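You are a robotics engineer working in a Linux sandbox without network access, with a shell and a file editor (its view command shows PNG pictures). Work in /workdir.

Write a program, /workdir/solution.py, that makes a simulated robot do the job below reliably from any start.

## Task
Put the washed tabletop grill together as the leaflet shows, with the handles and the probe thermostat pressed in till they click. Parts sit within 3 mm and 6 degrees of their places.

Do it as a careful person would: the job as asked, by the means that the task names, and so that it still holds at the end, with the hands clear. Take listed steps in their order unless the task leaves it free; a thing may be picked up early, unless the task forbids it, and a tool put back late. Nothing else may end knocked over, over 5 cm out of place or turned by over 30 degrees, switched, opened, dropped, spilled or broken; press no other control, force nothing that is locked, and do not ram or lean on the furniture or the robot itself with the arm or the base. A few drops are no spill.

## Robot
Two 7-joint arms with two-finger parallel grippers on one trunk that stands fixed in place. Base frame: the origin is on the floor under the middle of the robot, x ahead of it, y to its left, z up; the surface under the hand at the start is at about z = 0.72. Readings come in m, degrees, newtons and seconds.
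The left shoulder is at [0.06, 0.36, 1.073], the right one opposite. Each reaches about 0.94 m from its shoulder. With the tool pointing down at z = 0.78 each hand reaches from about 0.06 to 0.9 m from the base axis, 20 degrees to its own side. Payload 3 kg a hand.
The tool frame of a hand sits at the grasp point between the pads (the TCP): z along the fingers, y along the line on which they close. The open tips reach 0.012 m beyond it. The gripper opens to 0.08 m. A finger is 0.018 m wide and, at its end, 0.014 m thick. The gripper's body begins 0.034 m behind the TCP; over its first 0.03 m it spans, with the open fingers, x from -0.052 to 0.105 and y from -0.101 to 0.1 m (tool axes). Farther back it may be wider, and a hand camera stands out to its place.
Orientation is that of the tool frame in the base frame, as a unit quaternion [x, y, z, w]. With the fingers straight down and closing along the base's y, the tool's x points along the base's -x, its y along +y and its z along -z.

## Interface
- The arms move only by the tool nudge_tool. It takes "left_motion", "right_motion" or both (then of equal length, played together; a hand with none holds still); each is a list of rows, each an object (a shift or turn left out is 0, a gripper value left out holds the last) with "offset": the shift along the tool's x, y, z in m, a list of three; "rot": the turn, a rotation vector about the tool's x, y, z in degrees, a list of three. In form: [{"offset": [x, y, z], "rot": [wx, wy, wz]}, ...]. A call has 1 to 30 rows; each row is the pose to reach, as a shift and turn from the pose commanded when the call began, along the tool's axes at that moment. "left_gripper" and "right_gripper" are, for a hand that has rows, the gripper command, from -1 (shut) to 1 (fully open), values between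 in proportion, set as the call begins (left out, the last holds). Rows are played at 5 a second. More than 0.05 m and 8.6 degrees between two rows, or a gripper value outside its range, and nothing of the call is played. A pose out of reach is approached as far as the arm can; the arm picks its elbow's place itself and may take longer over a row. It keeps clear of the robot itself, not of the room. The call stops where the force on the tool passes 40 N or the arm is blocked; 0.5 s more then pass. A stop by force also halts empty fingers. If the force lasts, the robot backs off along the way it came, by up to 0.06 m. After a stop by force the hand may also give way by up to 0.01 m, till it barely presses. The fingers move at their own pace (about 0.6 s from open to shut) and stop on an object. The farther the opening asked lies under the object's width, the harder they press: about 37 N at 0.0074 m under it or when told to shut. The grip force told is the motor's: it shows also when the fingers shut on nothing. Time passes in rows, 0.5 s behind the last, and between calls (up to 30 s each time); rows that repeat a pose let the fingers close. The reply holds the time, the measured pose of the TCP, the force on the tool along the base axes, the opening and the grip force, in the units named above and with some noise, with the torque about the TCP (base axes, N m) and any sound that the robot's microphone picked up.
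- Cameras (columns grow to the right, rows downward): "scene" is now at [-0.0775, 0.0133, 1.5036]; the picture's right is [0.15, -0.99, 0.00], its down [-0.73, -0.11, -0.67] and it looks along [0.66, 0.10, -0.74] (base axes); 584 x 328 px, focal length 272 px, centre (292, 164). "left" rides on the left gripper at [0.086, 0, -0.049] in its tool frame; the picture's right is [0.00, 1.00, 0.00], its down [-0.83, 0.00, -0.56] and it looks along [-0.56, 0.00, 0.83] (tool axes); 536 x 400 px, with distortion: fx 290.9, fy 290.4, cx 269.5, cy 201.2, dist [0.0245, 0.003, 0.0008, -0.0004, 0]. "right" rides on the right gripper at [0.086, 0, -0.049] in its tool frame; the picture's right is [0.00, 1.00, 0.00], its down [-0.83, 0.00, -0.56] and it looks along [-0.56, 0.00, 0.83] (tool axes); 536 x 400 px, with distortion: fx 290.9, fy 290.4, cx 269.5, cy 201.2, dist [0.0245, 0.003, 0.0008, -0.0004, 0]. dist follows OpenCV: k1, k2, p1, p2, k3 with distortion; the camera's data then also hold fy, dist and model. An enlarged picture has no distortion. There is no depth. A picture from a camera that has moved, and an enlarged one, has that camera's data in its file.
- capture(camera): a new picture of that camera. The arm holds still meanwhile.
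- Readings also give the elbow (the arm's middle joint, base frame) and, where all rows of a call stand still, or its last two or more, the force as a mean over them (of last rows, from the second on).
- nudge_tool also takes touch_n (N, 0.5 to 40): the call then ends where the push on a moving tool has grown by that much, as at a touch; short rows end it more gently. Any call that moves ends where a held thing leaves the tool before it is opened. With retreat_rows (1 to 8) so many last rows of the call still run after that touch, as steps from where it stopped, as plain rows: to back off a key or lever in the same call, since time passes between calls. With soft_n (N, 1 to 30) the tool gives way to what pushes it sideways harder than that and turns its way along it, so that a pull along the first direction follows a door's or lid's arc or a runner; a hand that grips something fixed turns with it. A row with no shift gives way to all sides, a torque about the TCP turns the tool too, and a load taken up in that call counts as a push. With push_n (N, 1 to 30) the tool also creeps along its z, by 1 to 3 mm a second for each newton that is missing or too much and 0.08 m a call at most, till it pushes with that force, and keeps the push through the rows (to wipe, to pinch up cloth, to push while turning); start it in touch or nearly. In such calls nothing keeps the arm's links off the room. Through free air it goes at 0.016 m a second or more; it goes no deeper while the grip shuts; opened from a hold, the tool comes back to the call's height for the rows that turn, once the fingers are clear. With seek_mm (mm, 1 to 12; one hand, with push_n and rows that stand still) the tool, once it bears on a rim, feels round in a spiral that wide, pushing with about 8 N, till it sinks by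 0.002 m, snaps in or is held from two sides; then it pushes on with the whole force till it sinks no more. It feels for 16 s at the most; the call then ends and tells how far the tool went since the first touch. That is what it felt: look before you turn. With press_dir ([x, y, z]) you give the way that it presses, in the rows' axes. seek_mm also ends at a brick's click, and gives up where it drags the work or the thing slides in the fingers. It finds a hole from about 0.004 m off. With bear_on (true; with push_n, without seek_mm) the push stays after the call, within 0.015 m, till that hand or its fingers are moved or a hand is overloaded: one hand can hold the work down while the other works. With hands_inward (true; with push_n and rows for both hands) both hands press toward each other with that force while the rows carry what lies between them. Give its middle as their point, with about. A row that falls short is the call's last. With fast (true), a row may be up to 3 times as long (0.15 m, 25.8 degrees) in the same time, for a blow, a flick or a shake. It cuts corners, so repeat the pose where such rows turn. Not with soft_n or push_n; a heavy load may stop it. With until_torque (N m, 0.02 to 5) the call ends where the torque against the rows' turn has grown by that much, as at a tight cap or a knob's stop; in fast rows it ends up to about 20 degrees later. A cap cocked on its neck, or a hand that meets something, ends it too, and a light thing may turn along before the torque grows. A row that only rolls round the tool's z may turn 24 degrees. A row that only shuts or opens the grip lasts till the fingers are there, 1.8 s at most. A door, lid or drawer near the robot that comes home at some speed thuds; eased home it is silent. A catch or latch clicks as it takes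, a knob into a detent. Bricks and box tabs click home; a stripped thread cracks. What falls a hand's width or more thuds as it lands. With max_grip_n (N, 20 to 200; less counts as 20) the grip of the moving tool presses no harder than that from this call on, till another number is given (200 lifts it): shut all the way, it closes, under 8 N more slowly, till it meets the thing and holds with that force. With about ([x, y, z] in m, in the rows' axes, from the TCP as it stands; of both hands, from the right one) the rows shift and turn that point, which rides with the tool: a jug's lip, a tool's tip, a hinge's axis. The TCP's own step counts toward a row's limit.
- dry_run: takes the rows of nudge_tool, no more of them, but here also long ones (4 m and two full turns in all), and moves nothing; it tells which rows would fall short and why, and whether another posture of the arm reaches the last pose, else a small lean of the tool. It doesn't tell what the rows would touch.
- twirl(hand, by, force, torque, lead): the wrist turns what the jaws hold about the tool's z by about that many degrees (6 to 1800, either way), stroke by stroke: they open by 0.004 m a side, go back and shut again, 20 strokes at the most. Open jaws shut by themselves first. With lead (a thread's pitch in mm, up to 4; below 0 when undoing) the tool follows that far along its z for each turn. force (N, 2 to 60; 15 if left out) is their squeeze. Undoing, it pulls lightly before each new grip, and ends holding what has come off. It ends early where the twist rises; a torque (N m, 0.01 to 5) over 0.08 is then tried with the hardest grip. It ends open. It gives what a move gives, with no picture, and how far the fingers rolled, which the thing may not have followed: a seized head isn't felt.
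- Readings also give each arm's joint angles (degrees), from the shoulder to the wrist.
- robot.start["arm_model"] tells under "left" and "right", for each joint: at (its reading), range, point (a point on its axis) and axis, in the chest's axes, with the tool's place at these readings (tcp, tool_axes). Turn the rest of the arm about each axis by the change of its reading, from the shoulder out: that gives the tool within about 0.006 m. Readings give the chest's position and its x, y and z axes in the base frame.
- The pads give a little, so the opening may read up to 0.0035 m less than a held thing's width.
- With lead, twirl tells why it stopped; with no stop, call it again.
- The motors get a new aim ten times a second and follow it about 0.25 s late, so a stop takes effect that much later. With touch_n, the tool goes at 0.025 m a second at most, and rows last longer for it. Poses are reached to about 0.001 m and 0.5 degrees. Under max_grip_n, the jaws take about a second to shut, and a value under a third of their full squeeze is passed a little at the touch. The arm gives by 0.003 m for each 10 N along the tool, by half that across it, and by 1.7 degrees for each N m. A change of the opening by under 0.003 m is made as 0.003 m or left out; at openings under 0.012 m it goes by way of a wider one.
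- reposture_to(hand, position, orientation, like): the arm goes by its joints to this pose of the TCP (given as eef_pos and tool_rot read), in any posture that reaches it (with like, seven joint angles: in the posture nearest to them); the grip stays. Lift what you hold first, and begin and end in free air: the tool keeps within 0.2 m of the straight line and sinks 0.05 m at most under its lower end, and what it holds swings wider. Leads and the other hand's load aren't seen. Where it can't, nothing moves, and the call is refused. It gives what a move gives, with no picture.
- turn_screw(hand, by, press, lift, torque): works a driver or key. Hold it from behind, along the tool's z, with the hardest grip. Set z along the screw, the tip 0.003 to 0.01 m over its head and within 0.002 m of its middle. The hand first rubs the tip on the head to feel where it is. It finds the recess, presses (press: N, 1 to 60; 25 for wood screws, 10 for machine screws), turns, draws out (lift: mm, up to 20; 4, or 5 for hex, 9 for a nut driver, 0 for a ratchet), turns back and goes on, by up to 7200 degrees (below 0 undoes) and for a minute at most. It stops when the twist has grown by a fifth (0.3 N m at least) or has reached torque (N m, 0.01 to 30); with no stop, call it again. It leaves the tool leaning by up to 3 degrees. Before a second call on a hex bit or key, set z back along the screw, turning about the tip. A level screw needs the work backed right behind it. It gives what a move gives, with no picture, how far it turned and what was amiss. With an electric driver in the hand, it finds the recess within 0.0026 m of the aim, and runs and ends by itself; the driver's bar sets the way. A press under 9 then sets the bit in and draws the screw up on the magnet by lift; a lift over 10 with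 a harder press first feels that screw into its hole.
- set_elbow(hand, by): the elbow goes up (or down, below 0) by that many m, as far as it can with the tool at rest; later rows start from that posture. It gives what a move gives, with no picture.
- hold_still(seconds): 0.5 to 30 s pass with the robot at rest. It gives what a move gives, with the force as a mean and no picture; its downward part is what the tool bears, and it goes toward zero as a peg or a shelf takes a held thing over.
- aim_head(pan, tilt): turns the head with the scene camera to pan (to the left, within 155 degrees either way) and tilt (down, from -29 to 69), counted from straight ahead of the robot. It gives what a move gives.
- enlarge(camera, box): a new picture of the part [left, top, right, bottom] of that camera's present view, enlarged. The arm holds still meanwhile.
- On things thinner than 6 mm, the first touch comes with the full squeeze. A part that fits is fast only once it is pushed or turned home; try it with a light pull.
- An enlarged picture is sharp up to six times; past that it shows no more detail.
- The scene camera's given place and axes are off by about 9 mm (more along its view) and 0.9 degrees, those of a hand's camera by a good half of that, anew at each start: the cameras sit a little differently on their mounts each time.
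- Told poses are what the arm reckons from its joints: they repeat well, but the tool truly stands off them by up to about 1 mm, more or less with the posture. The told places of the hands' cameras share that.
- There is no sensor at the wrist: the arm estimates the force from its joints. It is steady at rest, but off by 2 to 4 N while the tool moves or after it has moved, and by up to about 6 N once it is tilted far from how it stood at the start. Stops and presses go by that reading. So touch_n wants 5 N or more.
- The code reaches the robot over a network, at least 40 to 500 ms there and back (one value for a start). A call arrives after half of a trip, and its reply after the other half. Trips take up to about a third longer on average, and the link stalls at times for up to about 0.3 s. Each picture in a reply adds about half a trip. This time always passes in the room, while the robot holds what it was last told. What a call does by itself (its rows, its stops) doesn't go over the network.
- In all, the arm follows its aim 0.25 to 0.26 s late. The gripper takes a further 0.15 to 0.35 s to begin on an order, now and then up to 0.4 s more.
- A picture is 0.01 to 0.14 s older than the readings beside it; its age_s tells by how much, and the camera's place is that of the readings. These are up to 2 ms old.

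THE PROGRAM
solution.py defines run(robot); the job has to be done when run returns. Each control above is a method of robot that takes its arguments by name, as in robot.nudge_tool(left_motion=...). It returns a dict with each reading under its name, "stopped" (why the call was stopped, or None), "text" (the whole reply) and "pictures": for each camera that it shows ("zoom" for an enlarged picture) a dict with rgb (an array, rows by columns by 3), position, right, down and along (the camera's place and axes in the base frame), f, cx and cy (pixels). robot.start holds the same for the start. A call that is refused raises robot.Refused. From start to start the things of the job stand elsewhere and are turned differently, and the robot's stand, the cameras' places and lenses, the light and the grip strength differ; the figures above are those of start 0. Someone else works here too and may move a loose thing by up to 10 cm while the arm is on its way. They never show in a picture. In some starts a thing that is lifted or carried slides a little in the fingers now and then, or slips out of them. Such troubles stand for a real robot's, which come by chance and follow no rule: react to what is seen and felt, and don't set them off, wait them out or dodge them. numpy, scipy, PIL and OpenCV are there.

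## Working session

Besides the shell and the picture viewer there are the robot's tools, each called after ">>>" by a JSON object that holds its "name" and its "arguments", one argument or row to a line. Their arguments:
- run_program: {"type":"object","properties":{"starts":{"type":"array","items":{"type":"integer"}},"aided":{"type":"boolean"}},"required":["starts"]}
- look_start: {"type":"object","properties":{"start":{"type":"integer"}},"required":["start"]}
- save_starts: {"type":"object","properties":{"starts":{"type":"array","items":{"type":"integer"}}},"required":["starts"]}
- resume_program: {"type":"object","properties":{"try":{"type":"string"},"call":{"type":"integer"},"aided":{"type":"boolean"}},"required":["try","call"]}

Start 0 reads:
time: 0.0
left_eef_pos: [0.5476, 0.3631, 1.0255]
left_tool_rot: [0.001, 1.0, -0.001, 0.0]
left_wrist_force: [0.0, 0.0, 0.0]
left_wrist_torque: [0.0, 0.0, 0.0]
left_finger_gap: 0.08
left_gripper_force: 0.0
left_joint angles: [-0.8, -7.1, 0.4, 134.0, 0.1, 53.1, -0.5]
left_elbow: [0.103, 0.3601, 1.3969]
right_eef_pos: [0.6675, -0.1432, 1.0634]
right_tool_rot: [0.0, 1.0, 0.001, 0.0]
right_wrist_force: [0.0, 0.0, 0.0]
right_wrist_torque: [0.0, 0.0, 0.0]
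right_finger_gap: 0.08
right_gripper_force: 0.0
right_joint angles: [15.4, 17.3, 4.8, 96.6, -1.5, 66.1, 20.6]
right_elbow: [0.2242, -0.308, 1.3499]
chest position: [-0.0, -0.0001, 1.073]
chest axes: [[1.0, -0.0002, 0.0], [0.0002, 1.0, 0.0], [0.0, 0.0, 1.0]]
head pan, tilt: [8.7, 47.8]
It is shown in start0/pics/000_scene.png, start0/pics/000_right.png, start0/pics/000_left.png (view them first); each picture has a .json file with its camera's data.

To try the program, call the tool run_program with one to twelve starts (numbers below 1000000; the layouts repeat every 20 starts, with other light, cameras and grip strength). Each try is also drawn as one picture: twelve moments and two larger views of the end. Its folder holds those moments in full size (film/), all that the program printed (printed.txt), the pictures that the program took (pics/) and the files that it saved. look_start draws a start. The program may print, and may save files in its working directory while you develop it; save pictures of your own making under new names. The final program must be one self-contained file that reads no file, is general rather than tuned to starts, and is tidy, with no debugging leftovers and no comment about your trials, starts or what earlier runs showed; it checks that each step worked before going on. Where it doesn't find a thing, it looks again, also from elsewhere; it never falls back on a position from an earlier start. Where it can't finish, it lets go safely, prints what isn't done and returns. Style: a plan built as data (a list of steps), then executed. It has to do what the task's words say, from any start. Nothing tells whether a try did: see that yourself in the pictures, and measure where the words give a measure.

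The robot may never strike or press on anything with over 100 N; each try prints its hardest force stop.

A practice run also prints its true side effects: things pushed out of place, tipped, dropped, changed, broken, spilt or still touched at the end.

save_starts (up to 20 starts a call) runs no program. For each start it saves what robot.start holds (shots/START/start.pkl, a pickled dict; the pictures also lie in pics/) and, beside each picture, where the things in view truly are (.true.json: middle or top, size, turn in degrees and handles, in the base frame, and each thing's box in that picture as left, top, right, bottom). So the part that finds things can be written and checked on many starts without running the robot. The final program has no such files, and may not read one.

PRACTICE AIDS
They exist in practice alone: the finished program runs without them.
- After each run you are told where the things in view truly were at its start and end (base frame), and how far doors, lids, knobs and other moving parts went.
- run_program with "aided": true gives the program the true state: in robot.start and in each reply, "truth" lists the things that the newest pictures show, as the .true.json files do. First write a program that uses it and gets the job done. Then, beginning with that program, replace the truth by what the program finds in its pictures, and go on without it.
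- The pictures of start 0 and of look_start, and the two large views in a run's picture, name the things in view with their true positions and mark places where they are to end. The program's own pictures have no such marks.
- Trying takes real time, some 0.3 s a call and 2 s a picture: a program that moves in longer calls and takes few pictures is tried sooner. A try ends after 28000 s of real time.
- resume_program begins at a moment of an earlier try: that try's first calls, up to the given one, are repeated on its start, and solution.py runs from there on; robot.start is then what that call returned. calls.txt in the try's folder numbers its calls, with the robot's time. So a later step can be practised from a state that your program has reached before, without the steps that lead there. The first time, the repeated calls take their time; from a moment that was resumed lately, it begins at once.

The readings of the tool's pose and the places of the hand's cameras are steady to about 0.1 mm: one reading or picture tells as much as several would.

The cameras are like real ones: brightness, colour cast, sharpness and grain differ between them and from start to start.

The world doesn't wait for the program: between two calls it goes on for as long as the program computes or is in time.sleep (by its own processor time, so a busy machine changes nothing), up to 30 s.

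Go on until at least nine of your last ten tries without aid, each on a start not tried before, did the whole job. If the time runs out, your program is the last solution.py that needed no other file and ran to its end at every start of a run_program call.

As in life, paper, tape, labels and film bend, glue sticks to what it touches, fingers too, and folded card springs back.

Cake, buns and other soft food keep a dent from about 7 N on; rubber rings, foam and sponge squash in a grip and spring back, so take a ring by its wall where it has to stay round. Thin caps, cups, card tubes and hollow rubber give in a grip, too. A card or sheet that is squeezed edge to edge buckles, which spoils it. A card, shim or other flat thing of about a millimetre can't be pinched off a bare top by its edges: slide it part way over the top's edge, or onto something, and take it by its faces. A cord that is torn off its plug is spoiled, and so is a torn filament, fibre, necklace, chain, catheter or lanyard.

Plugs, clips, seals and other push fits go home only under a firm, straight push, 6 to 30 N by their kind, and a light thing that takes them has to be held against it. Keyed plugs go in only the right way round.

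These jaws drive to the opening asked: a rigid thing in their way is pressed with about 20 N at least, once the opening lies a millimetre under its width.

```bash
cd /workdir; ls -laR . | head -50; cat start0/pics/*.json; nproc; python3 -V
```

```text
.:
total 16
drwxr-xr-x  4 agent agent 4096 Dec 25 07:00 .
drwxr-xr-x 22 root  root  4096 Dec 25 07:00 ..
drwxr-xr-x  2 agent agent 4096 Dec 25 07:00 pics
drwxr-xr-x  3 agent agent 4096 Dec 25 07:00 start0

./pics:
total 8
drwxr-xr-x 2 agent agent 4096 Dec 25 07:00 .
drwxr-xr-x 4 agent agent 4096 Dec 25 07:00 ..

./start0:
total 12
drwxr-xr-x 3 agent agent 4096 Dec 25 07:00 .
drwxr-xr-x 4 agent agent 4096 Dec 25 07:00 ..
drwxr-xr-x 2 agent agent 4096 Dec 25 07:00 pics

./start0/pics:
total 928
drwxr-xr-x 2 agent agent   4096 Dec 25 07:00 .
drwxr-xr-x 3 agent agent   4096 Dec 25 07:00 ..
-rw-r--r-- 1 agent agent    273 Jan  1  1970 000_left.json
-rw-r--r-- 1 agent agent 325983 Jan  1  1970 000_left.png
-rw-r--r-- 1 agent agent    269 Jan  1  1970 000_right.json
-rw-r--r-- 1 agent agent 288553 Jan  1  1970 000_right.png
-rw-r--r-- 1 agent agent    199 Jan  1  1970 000_scene.json
-rw-r--r-- 1 agent agent 307928 Jan  1  1970 000_scene.png
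{"position": [0.4611, 0.3636, 1.0748], "right": [-0.0002, 1.0, -0.0005], "down": [0.8262, 0.0004, 0.5634], "along": [0.5634, -0.0003, -0.8262], "f": 290.9, "cx": 269.5, "cy": 201.2, "fy": 290.4, "dist": [0.0245, 0.003, 0.0008, -0.0004, 0], "model": "radial", "age_s": 0.04}{"position": [0.5817, -0.1429, 1.113], "right": [-0.001, 1.0, 0.0018], "down": [0.826, -0.0001, 0.5638], "along": [0.5638, 0.002, -0.826], "f": 290.9, "cx": 269.5, "cy": 201.2, "fy": 290.4, "dist": [0.0245, 0.003, 0.0008, -0.0004, 0], "model": "radial", "age_s": 0.018}{"position": [-0.0775, 0.0133, 1.5036], "right": [0.1518, -0.9884, 0.0], "down": [-0.7328, -0.1126, -0.6711], "along": [0.6633, 0.1019, -0.7414], "f": 271.8, "cx": 292.0, "cy": 164.0, "age_s": 0.045}2
Python 3.13.15
```

View /workdir/start0/pics/000_scene.png

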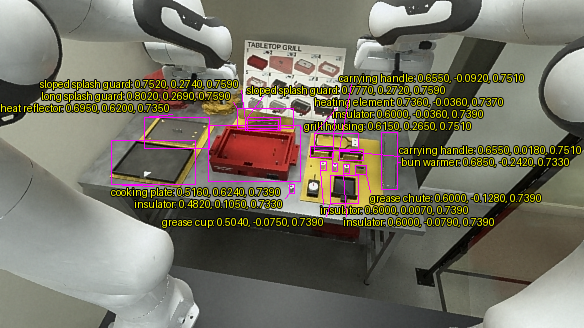

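View /workdir/start0/pics/000_right.png

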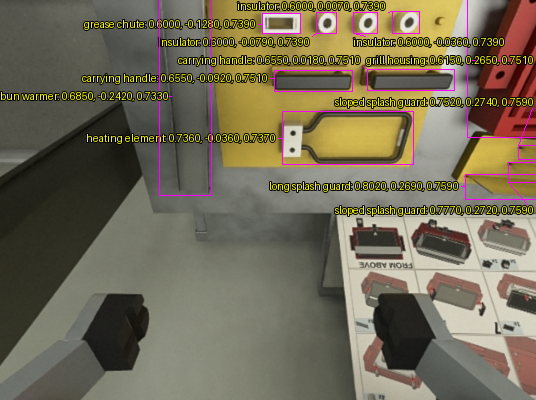

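View /workdir/start0/pics/000_left.png

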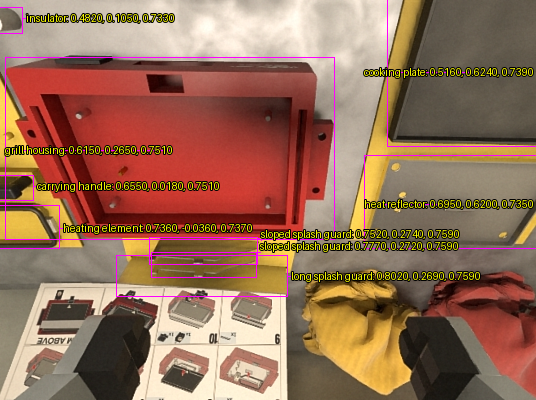

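>>> {"name": "save_starts", "arguments": {
  "starts": [0,1,2,3,4,5,6,7,8,9,10,11,12,13,14,15,16,17,18,19]
}}

```text
shots/0: start.pkl, pics/000_scene.true.json, pics/000_right.true.json, pics/000_left.true.json
shots/1: start.pkl, pics/000_scene.true.json, pics/000_right.true.json, pics/000_left.true.json
shots/2: start.pkl, pics/000_scene.true.json, pics/000_right.true.json, pics/000_left.true.json
shots/3: start.pkl, pics/000_scene.true.json, pics/000_right.true.json, pics/000_left.true.json
shots/4: start.pkl, pics/000_scene.true.json, pics/000_right.true.json, pics/000_left.true.json
shots/5: start.pkl, pics/000_scene.true.json, pics/000_right.true.json, pics/000_left.true.json
shots/6: start.pkl, pics/000_scene.true.json, pics/000_right.true.json, pics/000_left.true.json
shots/7: start.pkl, pics/000_scene.true.json, pics/000_right.true.json, pics/000_left.true.json
shots/8: start.pkl, pics/000_scene.true.json, pics/000_right.true.json, pics/000_left.true.json
shots/9: start.pkl, pics/000_scene.true.json, pics/000_right.true.json, pics/000_left.true.json
shots/10: start.pkl, pics/000_scene.true.json, pics/000_right.true.json, pics/000_left.true.json
shots/11: start.pkl, pics/000_scene.true.json, pics/000_right.true.json, pics/000_left.true.json
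shots/12: start.pkl, pics/000_scene.true.json, pics/000_right.true.json, pics/000_left.true.json
shots/13: start.pkl, pics/000_scene.true.json, pics/000_right.true.json, pics/000_left.true.json
shots/14: start.pkl, pics/000_scene.true.json, pics/000_right.true.json, pics/000_left.true.json
shots/15: start.pkl, pics/000_scene.true.json, pics/000_right.true.json, pics/000_left.true.json
shots/16: start.pkl, pics/000_scene.true.json, pics/000_right.true.json, pics/000_left.true.json
shots/17: start.pkl, pics/000_scene.true.json, pics/000_right.true.json, pics/000_left.true.json
shots/18: start.pkl, pics/000_scene.true.json, pics/000_right.true.json, pics/000_left.true.json
shots/19: start.pkl, pics/000_scene.true.json, pics/000_right.true.json, pics/000_left.true.json
```

>>> {"name": "look_start", "arguments": {
  "start": 1
}}

```text
time: 0.0
left_eef_pos: [0.5769, 0.2132, 1.0454]
left_tool_rot: [0.001, 1.0, 0.0, 0.0]
left_wrist_force: [0.0, 0.0, 0.0]
left_wrist_torque: [0.0, 0.0, 0.0]
left_finger_gap: 0.0801
left_gripper_force: 0.1
left_joint angles: [9.8, -0.2, 6.1, 122.7, 0.0, 57.5, 15.7]
left_elbow: [0.1379, 0.3381, 1.3889]
right_eef_pos: [0.5608, -0.2721, 1.0498]
right_tool_rot: [0.0, 1.0, 0.0, 0.0]
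right_wrist_force: [0.0, 0.0, 0.0]
right_wrist_torque: [0.0, 0.0, 0.0]
right_finger_gap: 0.0801
right_gripper_force: 0.0
right_joint angles: [5.2, -5.3, 4.7, 128.0, 0.5, 57.3, 9.6]
right_elbow: [0.1119, -0.3489, 1.395]
chest position: [-0.0001, -0.0001, 1.073]
chest axes: [[1.0, -0.0002, 0.0], [0.0002, 1.0, 0.0], [0.0, 0.0, 1.0]]
head pan, tilt: [9.8, 47.4]
pictures: runs/002_start1/pics/000_scene.png, runs/002_start1/pics/000_right.png, runs/002_start1/pics/000_left.png
```

```bash
cd /workdir; python3 - <<'E'
import json,pickle
d=json.load(open('shots/0/pics/000_scene.true.json'))
print(type(d))
for t in (d if isinstance(d,list) else d.items()): print(t)
s=pickle.load(open('shots/0/start.pkl','rb'))
for k,v in s.items():
    if k!='pictures': print(k,':',v)
    else:
        for c,p in v.items(): print(c,{a:(b if a!='rgb' else b.shape) for a,b in p.items()})
E
python3 -c "import cv2,scipy,numpy;print(cv2.__version__,scipy.__version__,numpy.__version__)"; pip list 2>/dev/null; free -g
```

```text
<class 'dict'>
('time_s', 0.0)
('things', [{'name': 'grill housing', 'centre': [0.615, 0.265, 0.751], 'size': [0.328, 0.2, 0.062], 'yaw': -90.0, 'tilt': 0, 'foot_top_z': [0.72, 0.782], 'box': [208, 125, 300, 181]}, {'name': 'cooking plate', 'centre': [0.516, 0.624, 0.739], 'size': [0.24, 0.162, 0.026], 'yaw': -91.0, 'tilt': 0, 'foot_top_z': [0.726, 0.752], 'box': [111, 140, 195, 184]}, {'name': 'heat reflector', 'centre': [0.695, 0.62, 0.735], 'size': [0.22, 0.14, 0.019], 'yaw': -91.0, 'tilt': 0, 'foot_top_z': [0.726, 0.745], 'box': [144, 117, 209, 148]}, {'name': 'insulator', 'centre': [0.482, 0.105, 0.733], 'size': [0.018, 0.018, 0.026], 'yaw': -153.0, 'tilt': 0, 'foot_top_z': [0.72, 0.746], 'box': [289, 184, 294, 193]}, {'name': 'insulator', 'centre': [0.6, 0.007, 0.739],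 'size': [0.018, 0.018, 0.026], 'yaw': -90.0, 'tilt': 0, 'foot_top_z': [0.726, 0.752], 'box': [320, 161, 326, 170]}, {'name': 'insulator', 'centre': [0.6, -0.036, 0.739], 'size': [0.018, 0.018, 0.026], 'yaw': -90.0, 'tilt': 0, 'foot_top_z': [0.726, 0.752], 'box': [332, 163, 337, 171]}, {'name': 'insulator', 'centre': [0.6, -0.079, 0.739], 'size': [0.018, 0.018, 0.026], 'yaw': -90.0, 'tilt': 0, 'foot_top_z': [0.726, 0.752], 'box': [343, 164, 349, 173]}, {'name': 'heating element', 'centre': [0.736, -0.036, 0.737], 'size': [0.171, 0.078, 0.022], 'yaw': -90.0, 'tilt': 0, 'foot_top_z': [0.726, 0.748], 'box': [314, 133, 358, 150]}, {'name': 'grease chute', 'centre': [0.6, -0.128, 0.739], 'size': [0.04, 0.018, 0.026], 'yaw': -90.0, 'tilt': 0, 'foot_top_z': [0.726, 0.752], 'box': [355, 165, 366, 174]}, {'name': 'grease cup', 'centre': [0.504, -0.075, 0.739], 'size': [0.088, 0.103, 0.026], 'yaw': -90.0, 'tilt': 0, 'foot_top_z': [0.726, 0.752], 'box': [330, 175, 358, 203]}, {'name': 'bun warmer', 'centre': [0.685, -0.242, 0.733], 'size': [0.278, 0.046, 0.02], 'yaw': 174.0, 'tilt': 1, 'foot_top_z': [0.72, 0.746], 'box': [381, 132, 397, 189]}, {'name': 'long splash guard', 'centre': [0.802, 0.269, 0.759], 'size': [0.24, 0.002, 0.07], 'yaw': -96.0, 'tilt': 4, 'foot_top_z': [0.724, 0.794], 'box': [237, 108, 293, 128]}, {'name': 'sloped splash guard', 'centre': [0.777, 0.272, 0.759], 'size': [0.14, 0.002, 0.07], 'yaw': -96.0, 'tilt': 4, 'foot_top_z': [0.724, 0.794], 'box': [247, 117, 280, 130]}, {'name': 'sloped splash guard', 'centre': [0.752, 0.274, 0.759], 'size': [0.14, 0.002, 0.07], 'yaw': -96.0, 'tilt': 4, 'foot_top_z': [0.724, 0.794], 'box': [245, 120, 278, 130]}, {'name': 'carrying handle', 'centre': [0.655, 0.018, 0.751], 'size': [0.016, 0.086, 0.046], 'yaw': 0.0, 'tilt': 0,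 'foot_top_z': [0.728, 0.774], 'box': [310, 146, 333, 157]}, {'name': 'carrying handle', 'centre': [0.655, -0.092, 0.751], 'size': [0.016, 0.086, 0.046], 'yaw': 0.0, 'tilt': 0, 'foot_top_z': [0.728, 0.774], 'box': [339, 149, 363, 160]}])
stopped : None
text : time: 0.0
left_eef_pos: [0.5476, 0.3631, 1.0255]
left_tool_rot: [0.001, 1.0, -0.001, 0.0]
left_wrist_force: [0.0, 0.0, 0.0]
left_wrist_torque: [0.0, 0.0, 0.0]
left_finger_gap: 0.08
left_gripper_force: 0.0
left_joint angles: [-0.8, -7.1, 0.4, 134.0, 0.1, 53.1, -0.5]
left_elbow: [0.103, 0.3601, 1.3969]
right_eef_pos: [0.6675, -0.1432, 1.0634]
right_tool_rot: [0.0, 1.0, 0.001, 0.0]
right_wrist_force: [0.0, 0.0, 0.0]
right_wrist_torque: [0.0, 0.0, 0.0]
right_finger_gap: 0.08
right_gripper_force: 0.0
right_joint angles: [15.4, 17.3, 4.8, 96.6, -1.5, 66.1, 20.6]
right_elbow: [0.2242, -0.308, 1.3499]
chest position: [-0.0, -0.0001, 1.073]
chest axes: [[1.0, -0.0002, 0.0], [0.0002, 1.0, 0.0], [0.0, 0.0, 1.0]]
head pan, tilt: [8.7, 47.8]
time : 0.0
left_eef_pos : [0.5476, 0.3631, 1.0255]
left_tool_rot : [0.001, 1.0, -0.001, 0.0]
left_wrist_force : [0.0, 0.0, 0.0]
left_wrist_torque : [0.0, 0.0, 0.0]
left_finger_gap : 0.08
left_gripper_force : 0.0
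left_joint angles : [-0.8, -7.1, 0.4, 134.0, 0.1, 53.1, -0.5]
left_elbow : [0.103, 0.3601, 1.3969]
right_eef_pos : [0.6675, -0.1432, 1.0634]
right_tool_rot : [0.0, 1.0, 0.001, 0.0]
right_wrist_force : [0.0, 0.0, 0.0]
right_wrist_torque : [0.0, 0.0, 0.0]
right_finger_gap : 0.08
right_gripper_force : 0.0
right_joint angles : [15.4, 17.3, 4.8, 96.6, -1.5, 66.1, 20.6]
right_elbow : [0.2242, -0.308, 1.3499]
chest position : [-0.0, -0.0001, 1.073]
chest axes : [[1.0, -0.0002, 0.0], [0.0002, 1.0, 0.0], [0.0, 0.0, 1.0]]
head pan, tilt : [8.7, 47.8]
scene {'position': array([-0.0775,  0.0133,  1.5036]), 'right': array([ 0.1518, -0.9884,  0.    ]), 'down': array([-0.7328, -0.1126, -0.6711]), 'along': array([ 0.6633,  0.1019, -0.7414]), 'f': 271.8, 'cx': 292.0, 'cy': 164.0, 'age_s': 0.045, 'rgb': (328, 584, 3)}
right {'position': array([ 0.5817, -0.1429,  1.113 ]), 'right': array([-0.001 ,  1.    ,  0.0018]), 'down': array([ 8.260e-01, -1.000e-04,  5.638e-01]), 'along': array([ 0.5638,  0.002 , -0.826 ]), 'f': 290.9, 'cx': 269.5, 'cy': 201.2, 'fy': 290.4, 'dist': array([ 0.0245,  0.003 ,  0.0008, -0.0004,  0.    ]), 'model': 'radial', 'age_s': 0.018, 'rgb': (400, 536, 3)}
left {'position': array([0.4611, 0.3636, 1.0748]), 'right': array([-2.e-04,  1.e+00, -5.e-04]), 'down': array([8.262e-01, 4.000e-04, 5.634e-01]), 'along': array([ 5.634e-01, -3.000e-04, -8.262e-01]), 'f': 290.9, 'cx': 269.5, 'cy': 201.2, 'fy': 290.4, 'dist': array([ 0.0245,  0.003 ,  0.0008, -0.0004,  0.    ]), 'model': 'radial', 'age_s': 0.04, 'rgb': (400, 536, 3)}
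arm_model : {'left': {'at': [-0.83, -7.13, 0.41, 133.99, 0.14, 53.13, -0.55], 'range': [[-164.0, 164.0], [-99.0, 99.0], [-164.0, 164.0], [6.0, 174.0], [-164.0, 164.0], [-33.0, 179.0], [-209.0, 119.0]], 'point': [[0.06, 0.36, 0.0], [0.06, 0.36, 0.0], [0.0208, 0.3594, 0.3136], [0.1027, 0.36, 0.3238], [0.4594, 0.3628, 0.1595], [0.4594, 0.3628, 0.1595], [0.5474, 0.3635, 0.0525]], 'axis': [[0.0, 0.0, -1.0], [-0.0144, 0.9999, 0.0], [0.1241, 0.0018, -0.9923], [-0.0073, 1.0, 0.0009], [-0.8001, -0.0064, 0.5999], [-0.0088, 1.0, -0.001], [-0.0001, 0.001, 1.0]], 'slides': [False, False, False, False, False, False, False], 'tcp': [0.5474, 0.3633, -0.0475], 'tool_axes': [[-1.0, 0.0008, -0.0001], [0.0008, 1.0, -0.001], [0.0001, -0.001, -1.0]]}, 'right': {'at': [15.44, 17.28, 4.76, 96.65, -1.48, 66.08, 20.59], 'range': [[-164.0, 164.0], [-99.0, 99.0], [-164.0, 164.0], [6.0, 174.0], [-164.0, 164.0], [-33.0, 179.0], [-209.0, 119.0]], 'point': [[0.06, -0.36, 0.0], [0.06, -0.36, 0.0], [0.1505, -0.335, 0.3017], [0.2243, -0.3075, 0.2773], [0.585, -0.1742, 0.1974], [0.585, -0.1742, 0.1974], [0.6675, -0.1432, 0.0905]], 'axis': [[0.0, 0.0, 1.0], [-0.2662, 0.9639, 0.0], [0.2863, 0.0791, 0.9549], [-0.3417, 0.9395, 0.0246], [0.856, 0.3219, -0.4045], [-0.3516, 0.9362, 0.001], [0.0007, 0.0013, -1.0]], 'slides': [False, False, False, False, False, False, False], 'tcp': [0.6675, -0.143, -0.0095], 'tool_axes': [[-1.0, 0.0001, -0.0007], [0.0001, 1.0, 0.0013], [0.0007, 0.0013, -1.0]]}}
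4.12.0 1.16.1 2.3.5
               total        used        free      shared  buff/cache   available
Mem:               3           0           3           0           0           3
Swap:              0           0           0
```

```bash
cd /workdir; mkdir -p tmp; python3 - <<'E'
from PIL import Image
for part in range(2):
    W=Image.new('RGB',(400*4,260*3))
    for i in range(10):
        im=Image.open(f'shots/{part*10+i}/pics/000_scene.png').crop((92,10,492,270))
        W.paste(im,((i%4)*400,(i//4)*260))
    W.save(f'tmp/all{part}.png')
E
```

```text
(no output)
```

View /workdir/tmp/all0.png

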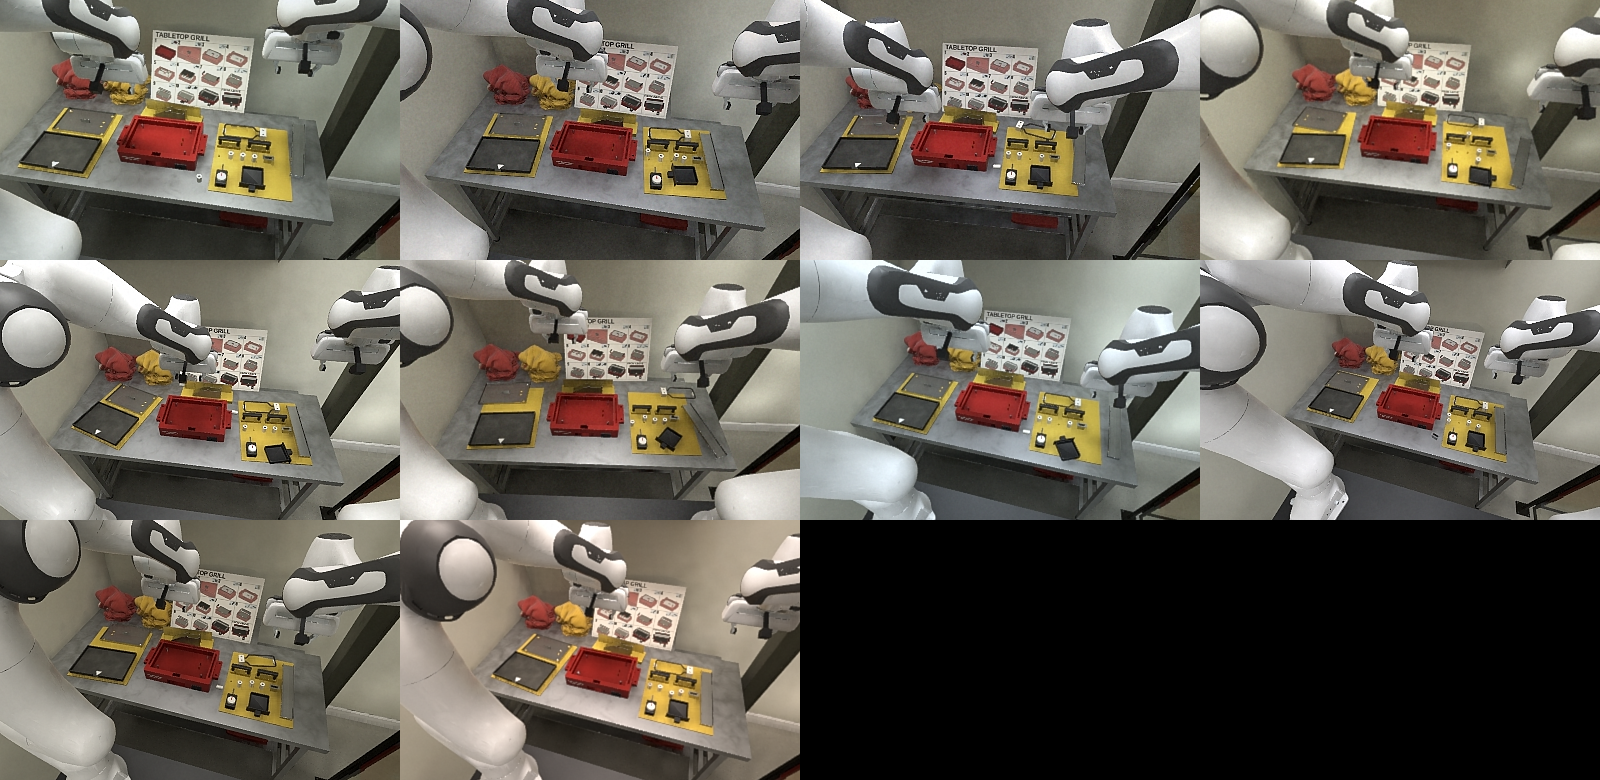

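View /workdir/tmp/all1.png

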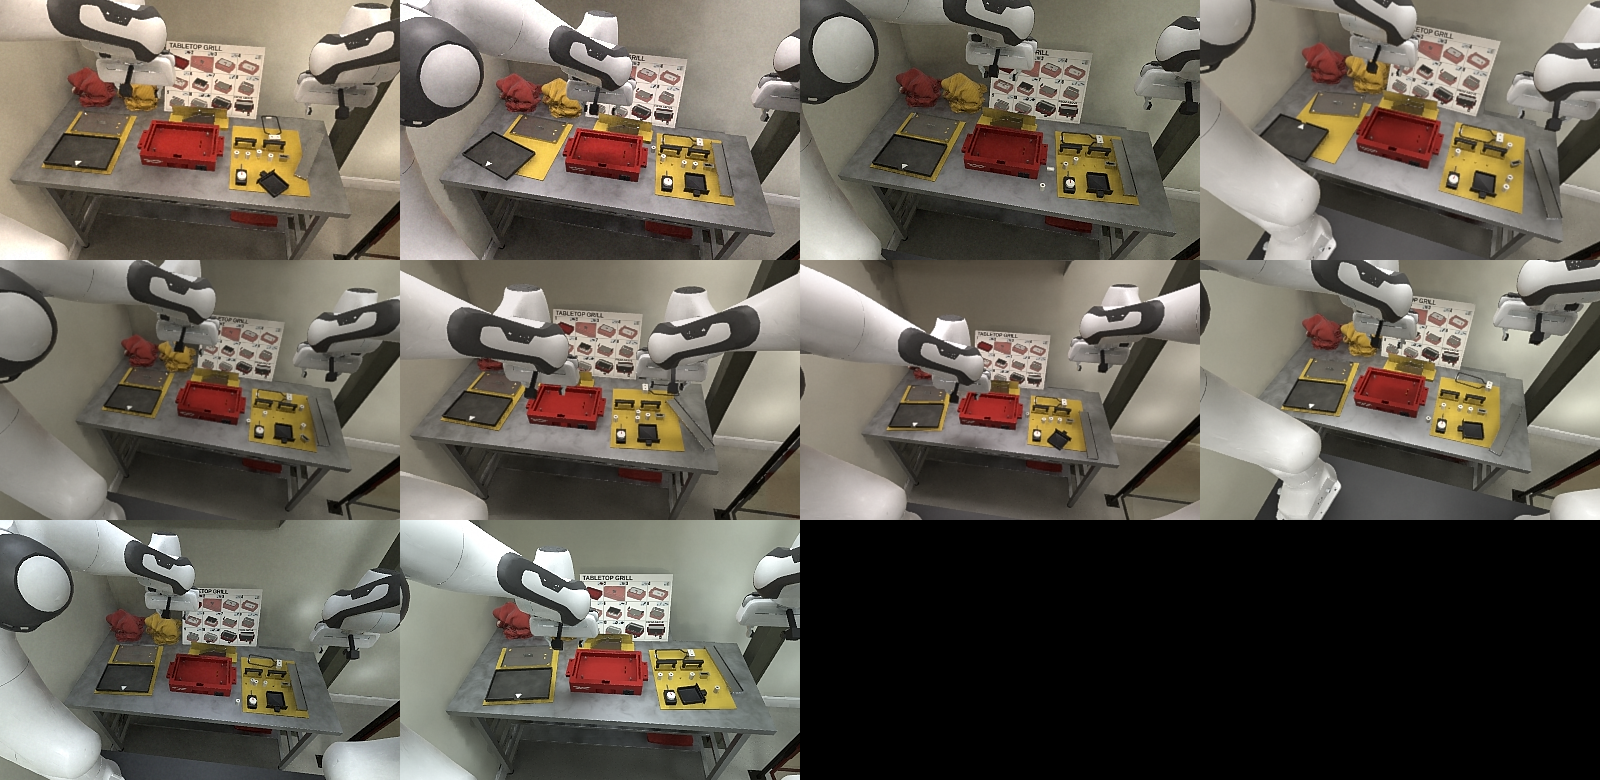

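```bash
cd /workdir; python3 - <<'E'
import json,pickle
from collections import defaultdict
T=defaultdict(list)
for s in range(20):
    seen={}
    for c in ['scene','left','right']:
        d=json.load(open(f'shots/{s}/pics/000_{c}.true.json'))
        for t in d['things']:
            seen[(t['name'],tuple(t['centre']))]=t
    for t in seen.values():
        T[t['name']].append((s,t))
for n,l in T.items():
    print('==',n,l[0][1]['size'], {k for s,t in l for k in t})
    cur=None
    for s,t in l:
        if s!=cur: print(f'\n{s:2d}',end=' ')
        cur=s
        print('%.3f %.3f %.3f y%d t%d |'%(*t['centre'],t['yaw'],t['tilt']),end=' ')
    print()
E
```

```text
== grill housing [0.328, 0.2, 0.062] {'yaw', 'box', 'centre', 'tilt', 'name', 'size', 'foot_top_z'}

 0 0.615 0.265 0.751 y-90 t0 | 
 1 0.615 0.165 0.751 y-90 t0 | 
 2 0.665 0.265 0.751 y-90 t0 | 
 3 0.615 0.115 0.751 y-90 t0 | 
 4 0.565 0.115 0.751 y-90 t0 | 
 5 0.515 0.065 0.751 y-90 t0 | 
 6 0.565 0.215 0.751 y-90 t0 | 
 7 0.565 0.165 0.751 y-90 t0 | 
 8 0.565 0.265 0.751 y-90 t0 | 
 9 0.565 0.215 0.751 y-90 t0 | 
10 0.665 0.165 0.751 y-90 t0 | 
11 0.665 0.115 0.751 y-90 t0 | 
12 0.615 0.115 0.751 y-90 t0 | 
13 0.515 0.215 0.751 y-90 t0 | 
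14 0.665 0.115 0.751 y-90 t0 | 
15 0.665 0.265 0.751 y-90 t0 | 
16 0.665 0.165 0.751 y-90 t0 | 
17 0.515 0.215 0.751 y-90 t0 | 
18 0.565 0.065 0.751 y-90 t0 | 
19 0.665 0.065 0.751 y-90 t0 | 
== cooking plate [0.24, 0.162, 0.026] {'yaw', 'centre', 'tilt', 'name', 'size', 'foot_top_z'}

 0 0.516 0.624 0.739 y-91 t0 | 
 1 0.528 0.498 0.739 y-85 t0 | 
 2 0.589 0.616 0.739 y-84 t0 | 
 3 0.519 0.454 0.739 y-84 t0 | 
 4 0.495 0.505 0.739 y-108 t0 | 
 5 0.435 0.406 0.739 y-86 t0 | 
 6 0.458 0.583 0.739 y-93 t0 | 
 7 0.493 0.541 0.739 y-92 t0 | 
 8 0.488 0.607 0.739 y-86 t0 | 
 9 0.481 0.562 0.739 y-98 t0 | 
10 0.595 0.540 0.739 y-90 t0 | 
11 0.593 0.535 0.739 y-111 t0 | 
12 0.531 0.475 0.739 y-94 t0 | 
13 0.390 0.621 0.738 y84 t2 | 
14 0.618 0.492 0.739 y-90 t0 | 
15 0.611 0.642 0.739 y-95 t0 | 
16 0.582 0.527 0.739 y-83 t0 | 
17 0.417 0.545 0.739 y-84 t0 | 
18 0.511 0.422 0.739 y-86 t0 | 
19 0.581 0.407 0.739 y-83 t0 | 
== heat reflector [0.22, 0.14, 0.019] {'yaw', 'centre', 'tilt', 'name', 'size', 'foot_top_z'}

 0 0.695 0.620 0.735 y-91 t0 | 
 1 0.706 0.515 0.735 y-85 t0 | 
 2 0.767 0.634 0.735 y-84 t0 | 
 3 0.705 0.498 0.735 y84 t0 | 
 4 0.665 0.449 0.735 y-108 t0 | 
 5 0.649 0.468 0.735 y-86 t0 | 
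 6 0.637 0.575 0.735 y-93 t0 | 
 7 0.660 0.564 0.735 y-93 t0 | 
 8 0.701 0.611 0.735 y93 t0 | 
 9 0.659 0.538 0.735 y-98 t0 | 
10 0.774 0.539 0.735 y-90 t0 | 
11 0.786 0.436 0.735 y-95 t0 | 
12 0.710 0.463 0.735 y-94 t0 | 
13 0.626 0.540 0.735 y-79 t0 | 
14 0.797 0.492 0.735 y-90 t0 | 
15 0.789 0.628 0.735 y-95 t0 | 
16 0.760 0.550 0.735 y-83 t0 | 
17 0.595 0.564 0.735 y-84 t0 | 
18 0.689 0.434 0.735 y-86 t0 | 
19 0.758 0.430 0.735 y-83 t0 | 
== insulator [0.018, 0.018, 0.026] {'yaw', 'box', 'centre', 'tilt', 'name', 'size', 'foot_top_z'}

 0 0.482 0.105 0.733 y-153 t0 | 0.600 0.007 0.739 y-90 t0 | 0.600 -0.036 0.739 y-90 t0 | 0.600 -0.079 0.739 y-90 t0 | 
 1 0.634 -0.043 0.739 y171 t0 | 0.614 -0.094 0.739 y-85 t0 | 0.628 -0.151 0.739 y-52 t0 | 0.621 -0.179 0.739 y-85 t0 | 
 2 0.650 0.050 0.739 y-90 t0 | 0.650 0.007 0.739 y-90 t0 | 0.594 0.088 0.728 y3 t90 | 0.650 -0.079 0.739 y-90 t0 | 
 3 0.695 -0.191 0.739 y-42 t0 | 0.553 -0.222 0.739 y-91 t0 | 0.614 -0.104 0.739 y158 t0 | 0.600 -0.229 0.739 y-90 t0 | 
 4 0.545 -0.111 0.739 y-87 t0 | 0.643 -0.066 0.728 y-10 t90 | 0.550 -0.197 0.739 y-87 t0 | 0.552 -0.240 0.739 y-87 t0 | 
 5 0.483 -0.137 0.739 y88 t0 | 0.512 -0.194 0.739 y-172 t0 | 0.500 -0.236 0.739 y-90 t0 | 0.500 -0.279 0.739 y-90 t0 | 
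 6 0.550 0.000 0.739 y-90 t0 | 0.550 -0.043 0.739 y-90 t0 | 0.476 0.043 0.728 y-176 t90 | 0.550 -0.129 0.739 y-90 t0 | 
 7 0.569 -0.038 0.739 y21 t0 | 0.538 -0.180 0.739 y22 t0 | 0.550 -0.136 0.739 y-90 t0 | 0.533 -0.041 0.739 y37 t0 | 
 8 0.504 0.089 0.728 y178 t90 | 0.535 0.012 0.739 y86 t0 | 0.550 -0.036 0.739 y-90 t0 | 0.550 -0.079 0.739 y-90 t0 | 
 9 0.550 0.000 0.739 y-90 t0 | 0.550 -0.043 0.739 y-90 t0 | 0.531 -0.092 0.739 y52 t0 | 0.550 -0.129 0.739 y-90 t0 | 
10 0.650 -0.050 0.739 y-90 t0 | 0.650 -0.093 0.739 y-90 t0 | 0.665 -0.136 0.739 y-14 t0 | 0.650 -0.179 0.739 y-90 t0 | 
11 0.697 -0.113 0.739 y45 t0 | 0.746 -0.074 0.733 y20 t0 | 0.679 -0.195 0.739 y-89 t0 | 0.680 -0.238 0.739 y-89 t0 | 
12 0.592 -0.123 0.739 y-90 t0 | 0.573 -0.070 0.728 y177 t90 | 0.481 -0.045 0.733 y-165 t0 | 0.625 -0.161 0.739 y-11 t0 | 
13 0.457 -0.206 0.739 y-45 t0 | 0.515 -0.014 0.739 y-145 t0 | 0.415 -0.196 0.739 y72 t0 | 0.606 -0.197 0.739 y167 t0 | 
14 0.591 -0.071 0.733 y-86 t0 | 0.650 -0.143 0.739 y-90 t0 | 0.609 -0.308 0.739 y-169 t0 | 0.724 -0.313 0.739 y-69 t0 | 
15 0.627 0.051 0.739 y140 t0 | 0.636 -0.037 0.739 y98 t0 | 0.670 -0.039 0.739 y-100 t0 | 0.657 -0.079 0.739 y-86 t0 | 
16 0.669 -0.025 0.733 y-168 t0 | 0.637 -0.108 0.739 y44 t0 | 0.648 -0.143 0.739 y-91 t0 | 0.647 -0.186 0.739 y-91 t0 | 
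17 0.498 -0.028 0.739 y67 t0 | 0.417 0.025 0.733 y-120 t0 | 0.506 -0.099 0.739 y-90 t0 | 0.506 -0.142 0.739 y-90 t0 | 
18 0.550 -0.193 0.739 y-90 t0 | 0.550 -0.236 0.739 y-90 t0 | 0.557 -0.177 0.739 y101 t0 | 
19 0.661 -0.151 0.739 y-85 t0 | 0.664 -0.194 0.739 y-85 t0 | 0.604 -0.362 0.739 y-36 t0 | 0.671 -0.280 0.739 y-85 t0 | 
== heating element [0.171, 0.078, 0.022] {'yaw', 'box', 'centre', 'tilt', 'name', 'size', 'foot_top_z'}

 0 0.736 -0.036 0.737 y-90 t0 | 
 1 0.753 -0.125 0.737 y-85 t0 | 
 2 0.813 -0.053 0.737 y74 t0 | 
 3 0.791 -0.180 0.734 y-95 t2 | 
 4 0.685 -0.189 0.737 y-87 t0 | 
 5 0.680 -0.376 0.734 y92 t2 | 
 6 0.686 -0.086 0.737 y-90 t0 | 
 7 0.686 -0.136 0.737 y-90 t0 | 
 8 0.694 -0.046 0.737 y103 t0 | 
 9 0.686 -0.085 0.737 y-90 t0 | 
10 0.832 -0.197 0.734 y-175 t2 | 
11 0.815 -0.193 0.737 y-89 t0 | 
12 0.754 -0.187 0.737 y-86 t0 | 
13 0.636 -0.086 0.737 y-90 t0 | 
14 0.786 -0.186 0.737 y-90 t0 | 
15 0.840 -0.138 0.734 y94 t2 | 
16 0.784 -0.144 0.737 y-91 t0 | 
17 0.684 -0.146 0.737 y-100 t0 | 
18 0.703 -0.248 0.737 y-98 t0 | 
19 0.803 -0.225 0.737 y-85 t0 | 
== grease chute [0.04, 0.018, 0.026] {'yaw', 'box', 'centre', 'tilt', 'name', 'size', 'foot_top_z'}

 0 0.600 -0.128 0.739 y-90 t0 | 
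 1 0.625 -0.228 0.739 y-85 t0 | 
 2 0.650 -0.128 0.739 y-90 t0 | 
 3 0.600 -0.278 0.739 y-90 t0 | 
 4 0.555 -0.289 0.739 y-87 t0 | 
 5 0.513 -0.323 0.739 y85 t0 | 
 6 0.550 -0.178 0.739 y-90 t0 | 
 7 0.432 0.006 0.733 y68 t0 | 
 8 0.550 -0.128 0.739 y-90 t0 | 
 9 0.550 -0.178 0.739 y-90 t0 | 
10 0.650 -0.228 0.739 y-90 t0 | 
11 0.680 -0.287 0.739 y-89 t0 | 
12 0.625 -0.289 0.739 y-86 t0 | 
13 0.527 -0.223 0.739 y-58 t0 | 
14 0.540 -0.307 0.739 y-136 t0 | 
15 0.660 -0.128 0.739 y-86 t0 | 
16 0.647 -0.235 0.739 y-91 t0 | 
17 0.506 -0.191 0.739 y-90 t0 | 
18 0.550 -0.328 0.739 y-90 t0 | 
19 0.676 -0.328 0.739 y-85 t0 | 
== grease cup [0.088, 0.103, 0.026] {'yaw', 'box', 'centre', 'tilt', 'name', 'size', 'foot_top_z'}

 0 0.504 -0.075 0.739 y-90 t0 | 
 1 0.547 -0.171 0.739 y-172 t0 | 
 2 0.555 -0.075 0.739 y-90 t0 | 
 3 0.481 -0.236 0.739 y-5 t0 | 
 4 0.433 -0.249 0.739 y15 t0 | 
 5 0.406 -0.282 0.739 y-130 t0 | 
 6 0.433 -0.124 0.739 y115 t0 | 
 7 0.454 -0.175 0.739 y-90 t0 | 
 8 0.455 -0.075 0.739 y-90 t0 | 
 9 0.455 -0.125 0.739 y-90 t0 | 
10 0.533 -0.177 0.739 y132 t0 | 
11 0.584 -0.235 0.739 y-89 t0 | 
12 0.526 -0.242 0.739 y-86 t0 | 
13 0.404 -0.125 0.739 y-90 t0 | 
14 0.554 -0.225 0.739 y-90 t0 | 
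15 0.561 -0.082 0.739 y-86 t0 | 
16 0.538 -0.181 0.739 y54 t0 | 
17 0.407 -0.150 0.739 y-173 t0 | 
18 0.454 -0.275 0.739 y-90 t0 | 
19 0.575 -0.269 0.739 y13 t0 | 
== bun warmer [0.278, 0.046, 0.02] {'yaw', 'box', 'centre', 'tilt', 'name', 'size', 'foot_top_z'}

 0 0.685 -0.242 0.733 y174 t1 | 
 1 0.645 -0.281 0.736 y5 t0 | 
 2 0.680 -0.228 0.733 y173 t1 | 
 3 0.587 -0.401 0.733 y-19 t1 | 
 4 0.573 -0.342 0.736 y3 t0 | 
 5 0.470 -0.439 0.733 y18 t1 | 
 6 0.574 -0.316 0.730 y-5 t0 | 
 7 0.565 -0.282 0.736 y0 t0 | 
 8 0.565 -0.182 0.736 y0 t0 | 
 9 0.565 -0.232 0.736 y0 t0 | 
10 0.698 -0.337 0.733 y156 t1 | 
11 0.696 -0.341 0.736 y1 t0 | 
12 0.644 -0.341 0.736 y4 t0 | 
13 0.492 -0.323 0.730 y-166 t0 | 
14 0.671 -0.379 0.733 y-176 t1 | 
15 0.653 -0.243 0.733 y-151 t1 | 
16 0.594 -0.317 0.733 y-179 t1 | 
17 0.463 -0.298 0.730 y-21 t0 | 
18 0.565 -0.382 0.736 y0 t0 | 
19 0.739 -0.417 0.730 y-170 t0 | 
== long splash guard [0.24, 0.002, 0.07] {'yaw', 'box', 'centre', 'tilt', 'name', 'size', 'foot_top_z'}

 0 0.802 0.269 0.759 y-96 t4 | 
 1 0.792 0.138 0.759 y-91 t4 | 
 2 0.855 0.240 0.759 y-96 t4 | 
 3 0.807 0.081 0.759 y-94 t4 | 
 4 0.766 0.077 0.759 y-91 t4 | 
 5 0.698 0.068 0.759 y-89 t4 | 
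 6 0.765 0.229 0.759 y-91 t4 | 
 7 0.764 0.161 0.759 y-93 t4 | 
 8 0.755 0.305 0.759 y-84 t4 | 
 9 0.758 0.180 0.759 y-97 t4 | 
10 0.861 0.119 0.759 y-90 t4 | 
11 0.861 0.061 0.759 y-96 t4 | 
12 0.808 0.133 0.759 y-95 t4 | 
13 0.710 0.233 0.759 y-89 t4 | 
14 0.863 0.122 0.759 y-90 t4 | 
15 0.853 0.307 0.759 y-88 t4 | 
16 0.861 0.158 0.759 y-88 t4 | 
17 0.714 0.167 0.759 y-94 t4 | 
18 0.747 0.022 0.759 y-93 t4 | 
19 0.866 0.082 0.759 y-89 t4 | 
== sloped splash guard [0.14, 0.002, 0.07] {'yaw', 'box', 'centre', 'tilt', 'name', 'size', 'foot_top_z'}

 0 0.777 0.272 0.759 y-96 t4 | 0.752 0.274 0.759 y-96 t4 | 
 1 0.767 0.138 0.759 y-91 t4 | 0.742 0.139 0.759 y-91 t4 | 
 2 0.830 0.243 0.759 y-96 t4 | 0.805 0.245 0.759 y-96 t4 | 
 3 0.782 0.083 0.759 y-94 t4 | 0.757 0.084 0.759 y-94 t4 | 
 4 0.741 0.078 0.759 y-91 t4 | 0.716 0.078 0.759 y-91 t4 | 
 5 0.673 0.067 0.759 y-89 t4 | 0.648 0.066 0.759 y-89 t4 | 
 6 0.740 0.229 0.759 y-91 t4 | 0.715 0.230 0.759 y-91 t4 | 
 7 0.739 0.163 0.759 y-93 t4 | 0.714 0.164 0.759 y-93 t4 | 
 8 0.730 0.302 0.759 y-84 t4 | 0.705 0.300 0.759 y-84 t4 | 
 9 0.733 0.183 0.759 y-97 t4 | 0.708 0.186 0.759 y-97 t4 | 
10 0.836 0.119 0.759 y-90 t4 | 0.811 0.119 0.759 y-90 t4 | 
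11 0.836 0.064 0.759 y-96 t4 | 0.811 0.066 0.759 y-96 t4 | 
12 0.783 0.136 0.759 y-95 t4 | 0.758 0.138 0.759 y-95 t4 | 
13 0.685 0.232 0.759 y-89 t4 | 0.660 0.232 0.759 y-89 t4 | 
14 0.838 0.122 0.759 y-90 t4 | 0.813 0.122 0.759 y-90 t4 | 
15 0.828 0.306 0.759 y-88 t4 | 0.803 0.306 0.759 y-88 t4 | 
16 0.836 0.158 0.759 y-88 t4 | 0.811 0.157 0.759 y-88 t4 | 
17 0.689 0.169 0.759 y-94 t4 | 0.664 0.170 0.759 y-94 t4 | 
18 0.722 0.024 0.759 y-93 t4 | 0.697 0.025 0.759 y-93 t4 | 
19 0.841 0.082 0.759 y-89 t4 | 0.816 0.081 0.759 y-89 t4 | 
== carrying handle [0.016, 0.086, 0.046] {'yaw', 'box', 'centre', 'tilt', 'name', 'size', 'foot_top_z'}

 0 0.655 0.018 0.751 y0 t0 | 0.655 -0.092 0.751 y0 t0 | 
 1 0.668 -0.078 0.751 y5 t0 | 0.677 -0.188 0.751 y5 t0 | 
 2 0.705 0.018 0.751 y0 t0 | 0.705 -0.092 0.751 y0 t0 | 
 3 0.655 -0.132 0.751 y0 t0 | 0.655 -0.242 0.751 y0 t0 | 
 4 0.602 -0.140 0.751 y3 t0 | 0.608 -0.250 0.751 y3 t0 | 
 5 0.555 -0.182 0.751 y0 t0 | 0.555 -0.292 0.751 y0 t0 | 
 6 0.605 -0.032 0.751 y0 t0 | 0.605 -0.142 0.751 y0 t0 | 
 7 0.605 -0.082 0.751 y0 t0 | 0.605 -0.192 0.751 y0 t0 | 
 8 0.605 0.018 0.751 y0 t0 | 0.605 -0.092 0.751 y0 t0 | 
 9 0.605 -0.032 0.751 y0 t0 | 0.605 -0.142 0.751 y0 t0 | 
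10 0.705 -0.082 0.751 y0 t0 | 0.705 -0.192 0.751 y0 t0 | 
11 0.734 -0.140 0.751 y1 t0 | 0.735 -0.250 0.751 y1 t0 | 
12 0.670 -0.139 0.751 y4 t0 | 0.677 -0.249 0.751 y4 t0 | 
13 0.555 -0.032 0.751 y0 t0 | 0.555 -0.142 0.751 y0 t0 | 
14 0.705 -0.132 0.751 y0 t0 | 0.705 -0.242 0.751 y0 t0 | 
15 0.705 0.022 0.751 y4 t0 | 0.713 -0.088 0.751 y4 t0 | 
16 0.704 -0.090 0.751 y-1 t0 | 0.702 -0.200 0.751 y-1 t0 | 
17 0.560 -0.044 0.751 y0 t0 | 0.561 -0.154 0.751 y0 t0 | 
18 0.605 -0.182 0.751 y0 t0 | 0.605 -0.292 0.751 y0 t0 | 
19 0.718 -0.178 0.751 y5 t0 | 0.727 -0.288 0.751 y5 t0 | 
== probe thermostat [0.04, 0.035, 0.095] {'yaw', 'box', 'centre', 'tilt', 'name', 'size', 'foot_top_z'}

18 0.457 -0.170 0.743 y-90 t90 | 
```

```bash
cd /workdir; cat > solution.py <<'E'
import numpy as np
from PIL import Image
def run(robot):
    r=robot.start
    print([t['name'] for t in r.get('truth',[])] if isinstance(r.get('truth'),list) else r.get('truth'))
    r=robot.enlarge(camera='scene',box=[240,35,350,125])
    print(r['text'])
    print({k:(v if k!='rgb' else v.shape) for k,v in r['pictures']['zoom'].items()})
    for box in ([243,45,295,85],[295,48,347,88],[243,75,295,115],[295,82,347,122]):
        robot.enlarge(camera='scene',box=box)
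    robot.enlarge(camera='scene',box=[200,100,310,190])
    robot.enlarge(camera='scene',box=[290,120,400,210])
    robot.enlarge(camera='scene',box=[105,105,215,195])
E
```

```text
(no output)
```

>>> {"name": "run_program", "arguments": {
  "starts": [0],
  "aided": true
}}

```text
start 0: the program ran to its end; ended at 5 s after 8 calls; force stops 0; side effects: none; picture: runs/003_start0/film.png
truly, at the start (base frame, m): grill housing middle [0.615, 0.265, 0.751], turned -90.0 degrees; cooking plate middle [0.516, 0.624, 0.739], turned -91.0 degrees; heat reflector middle [0.695, 0.62, 0.735], turned -91.0 degrees; insulator middle [0.482, 0.105, 0.733], turned -153.0 degrees; insulator middle [0.6, 0.007, 0.739], turned -90.0 degrees; insulator middle [0.6, -0.036, 0.739], turned -90.0 degrees; insulator middle [0.6, -0.079, 0.739], turned -90.0 degrees; heating element middle [0.736, -0.036, 0.737], turned -90.0 degrees; grease chute middle [0.6, -0.128, 0.739], turned -90.0 degrees; grease cup middle [0.504, -0.075, 0.739], turned -90.0 degrees; bun warmer middle [0.685, -0.242, 0.733], turned 174.0 degrees; long splash guard middle [0.802, 0.269, 0.759], turned -96.0 degrees; sloped splash guard middle [0.777, 0.272, 0.759], turned -96.0 degrees; sloped splash guard middle [0.752, 0.274, 0.759], turned -96.0 degrees; carrying handle middle [0.655, 0.018, 0.751], turned 0.0 degrees; carrying handle middle [0.655, -0.092, 0.751], turned 0.0 degrees
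truly, at the end (base frame, m): grill housing middle [0.615, 0.265, 0.751], turned -90.0 degrees; cooking plate middle [0.516, 0.624, 0.739], turned -91.0 degrees; heat reflector middle [0.695, 0.62, 0.735], turned -91.0 degrees; insulator middle [0.482, 0.105, 0.733], turned -153.0 degrees; insulator middle [0.6, 0.007, 0.739], turned -90.0 degrees; insulator middle [0.6, -0.036, 0.739], turned -90.0 degrees; insulator middle [0.6, -0.079, 0.739], turned -90.0 degrees; heating element middle [0.736, -0.036, 0.737], turned -90.0 degrees; grease chute middle [0.6, -0.128, 0.739], turned -90.0 degrees; grease cup middle [0.504, -0.075, 0.739], turned -90.0 degrees; bun warmer middle [0.685, -0.242, 0.733], turned 174.0 degrees; long splash guard middle [0.802, 0.269, 0.759], turned -96.0 degrees; sloped splash guard middle [0.777, 0.272, 0.759], turned -96.0 degrees; sloped splash guard middle [0.752, 0.274, 0.759], turned -96.0 degrees; carrying handle middle [0.655, 0.018, 0.751], turned 0.0 degrees; carrying handle middle [0.655, -0.092, 0.751], turned 0.0 degrees
['grill housing', 'cooking plate', 'heat reflector', 'insulator', 'insulator', 'insulator', 'insulator', 'heating element', 'grease chute', 'grease cup', 'bun warmer', 'long splash guard', 'sloped splash guard', 'sloped splash guard', 'carrying handle', 'carrying handle']
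3.64 times; it has an f, cx and cy of its own
{'position': array([-0.0775,  0.0133,  1.5036]), 'right': array([ 0.152 , -0.9884,  0.    ]), 'down': array([-0.7328, -0.1127, -0.6711]), 'along': array([ 0.6633,  0.102 , -0.7414]), 'f': 990.4, 'cx': 281.1, 'cy': 470.1, 'age_s': 0.018, 'rgb': (328, 584, 3)}
```

```bash
cd /workdir; ls -R runs/003_start0; cat runs/003_start0/calls.txt
```

```text
runs/003_start0:
calls.txt
film
film.png
pics
printed.txt
solution.py

runs/003_start0/film:
00_0s.png
01_0s.png
02_0s.png
03_0s.png
04_0s.png
05_0s.png
06_5s.png
07_5s.png
08_5s.png
09_5s.png
10_5s.png
11_5s.png

runs/003_start0/pics:
000_left.json
000_left.png
000_right.json
000_right.png
000_scene.json
000_scene.png
001_zoom.json
001_zoom.png
002_zoom.json
002_zoom.png
003_zoom.json
003_zoom.png
004_zoom.json
004_zoom.png
005_zoom.json
005_zoom.png
006_zoom.json
006_zoom.png
007_zoom.json
007_zoom.png
008_zoom.json
008_zoom.png
1 0.2 s enlarge
2 0.8 s enlarge
3 1.3 s enlarge
4 1.9 s enlarge
5 2.4 s enlarge
6 3.0 s enlarge
7 3.5 s enlarge
8 4.2 s enlarge
```

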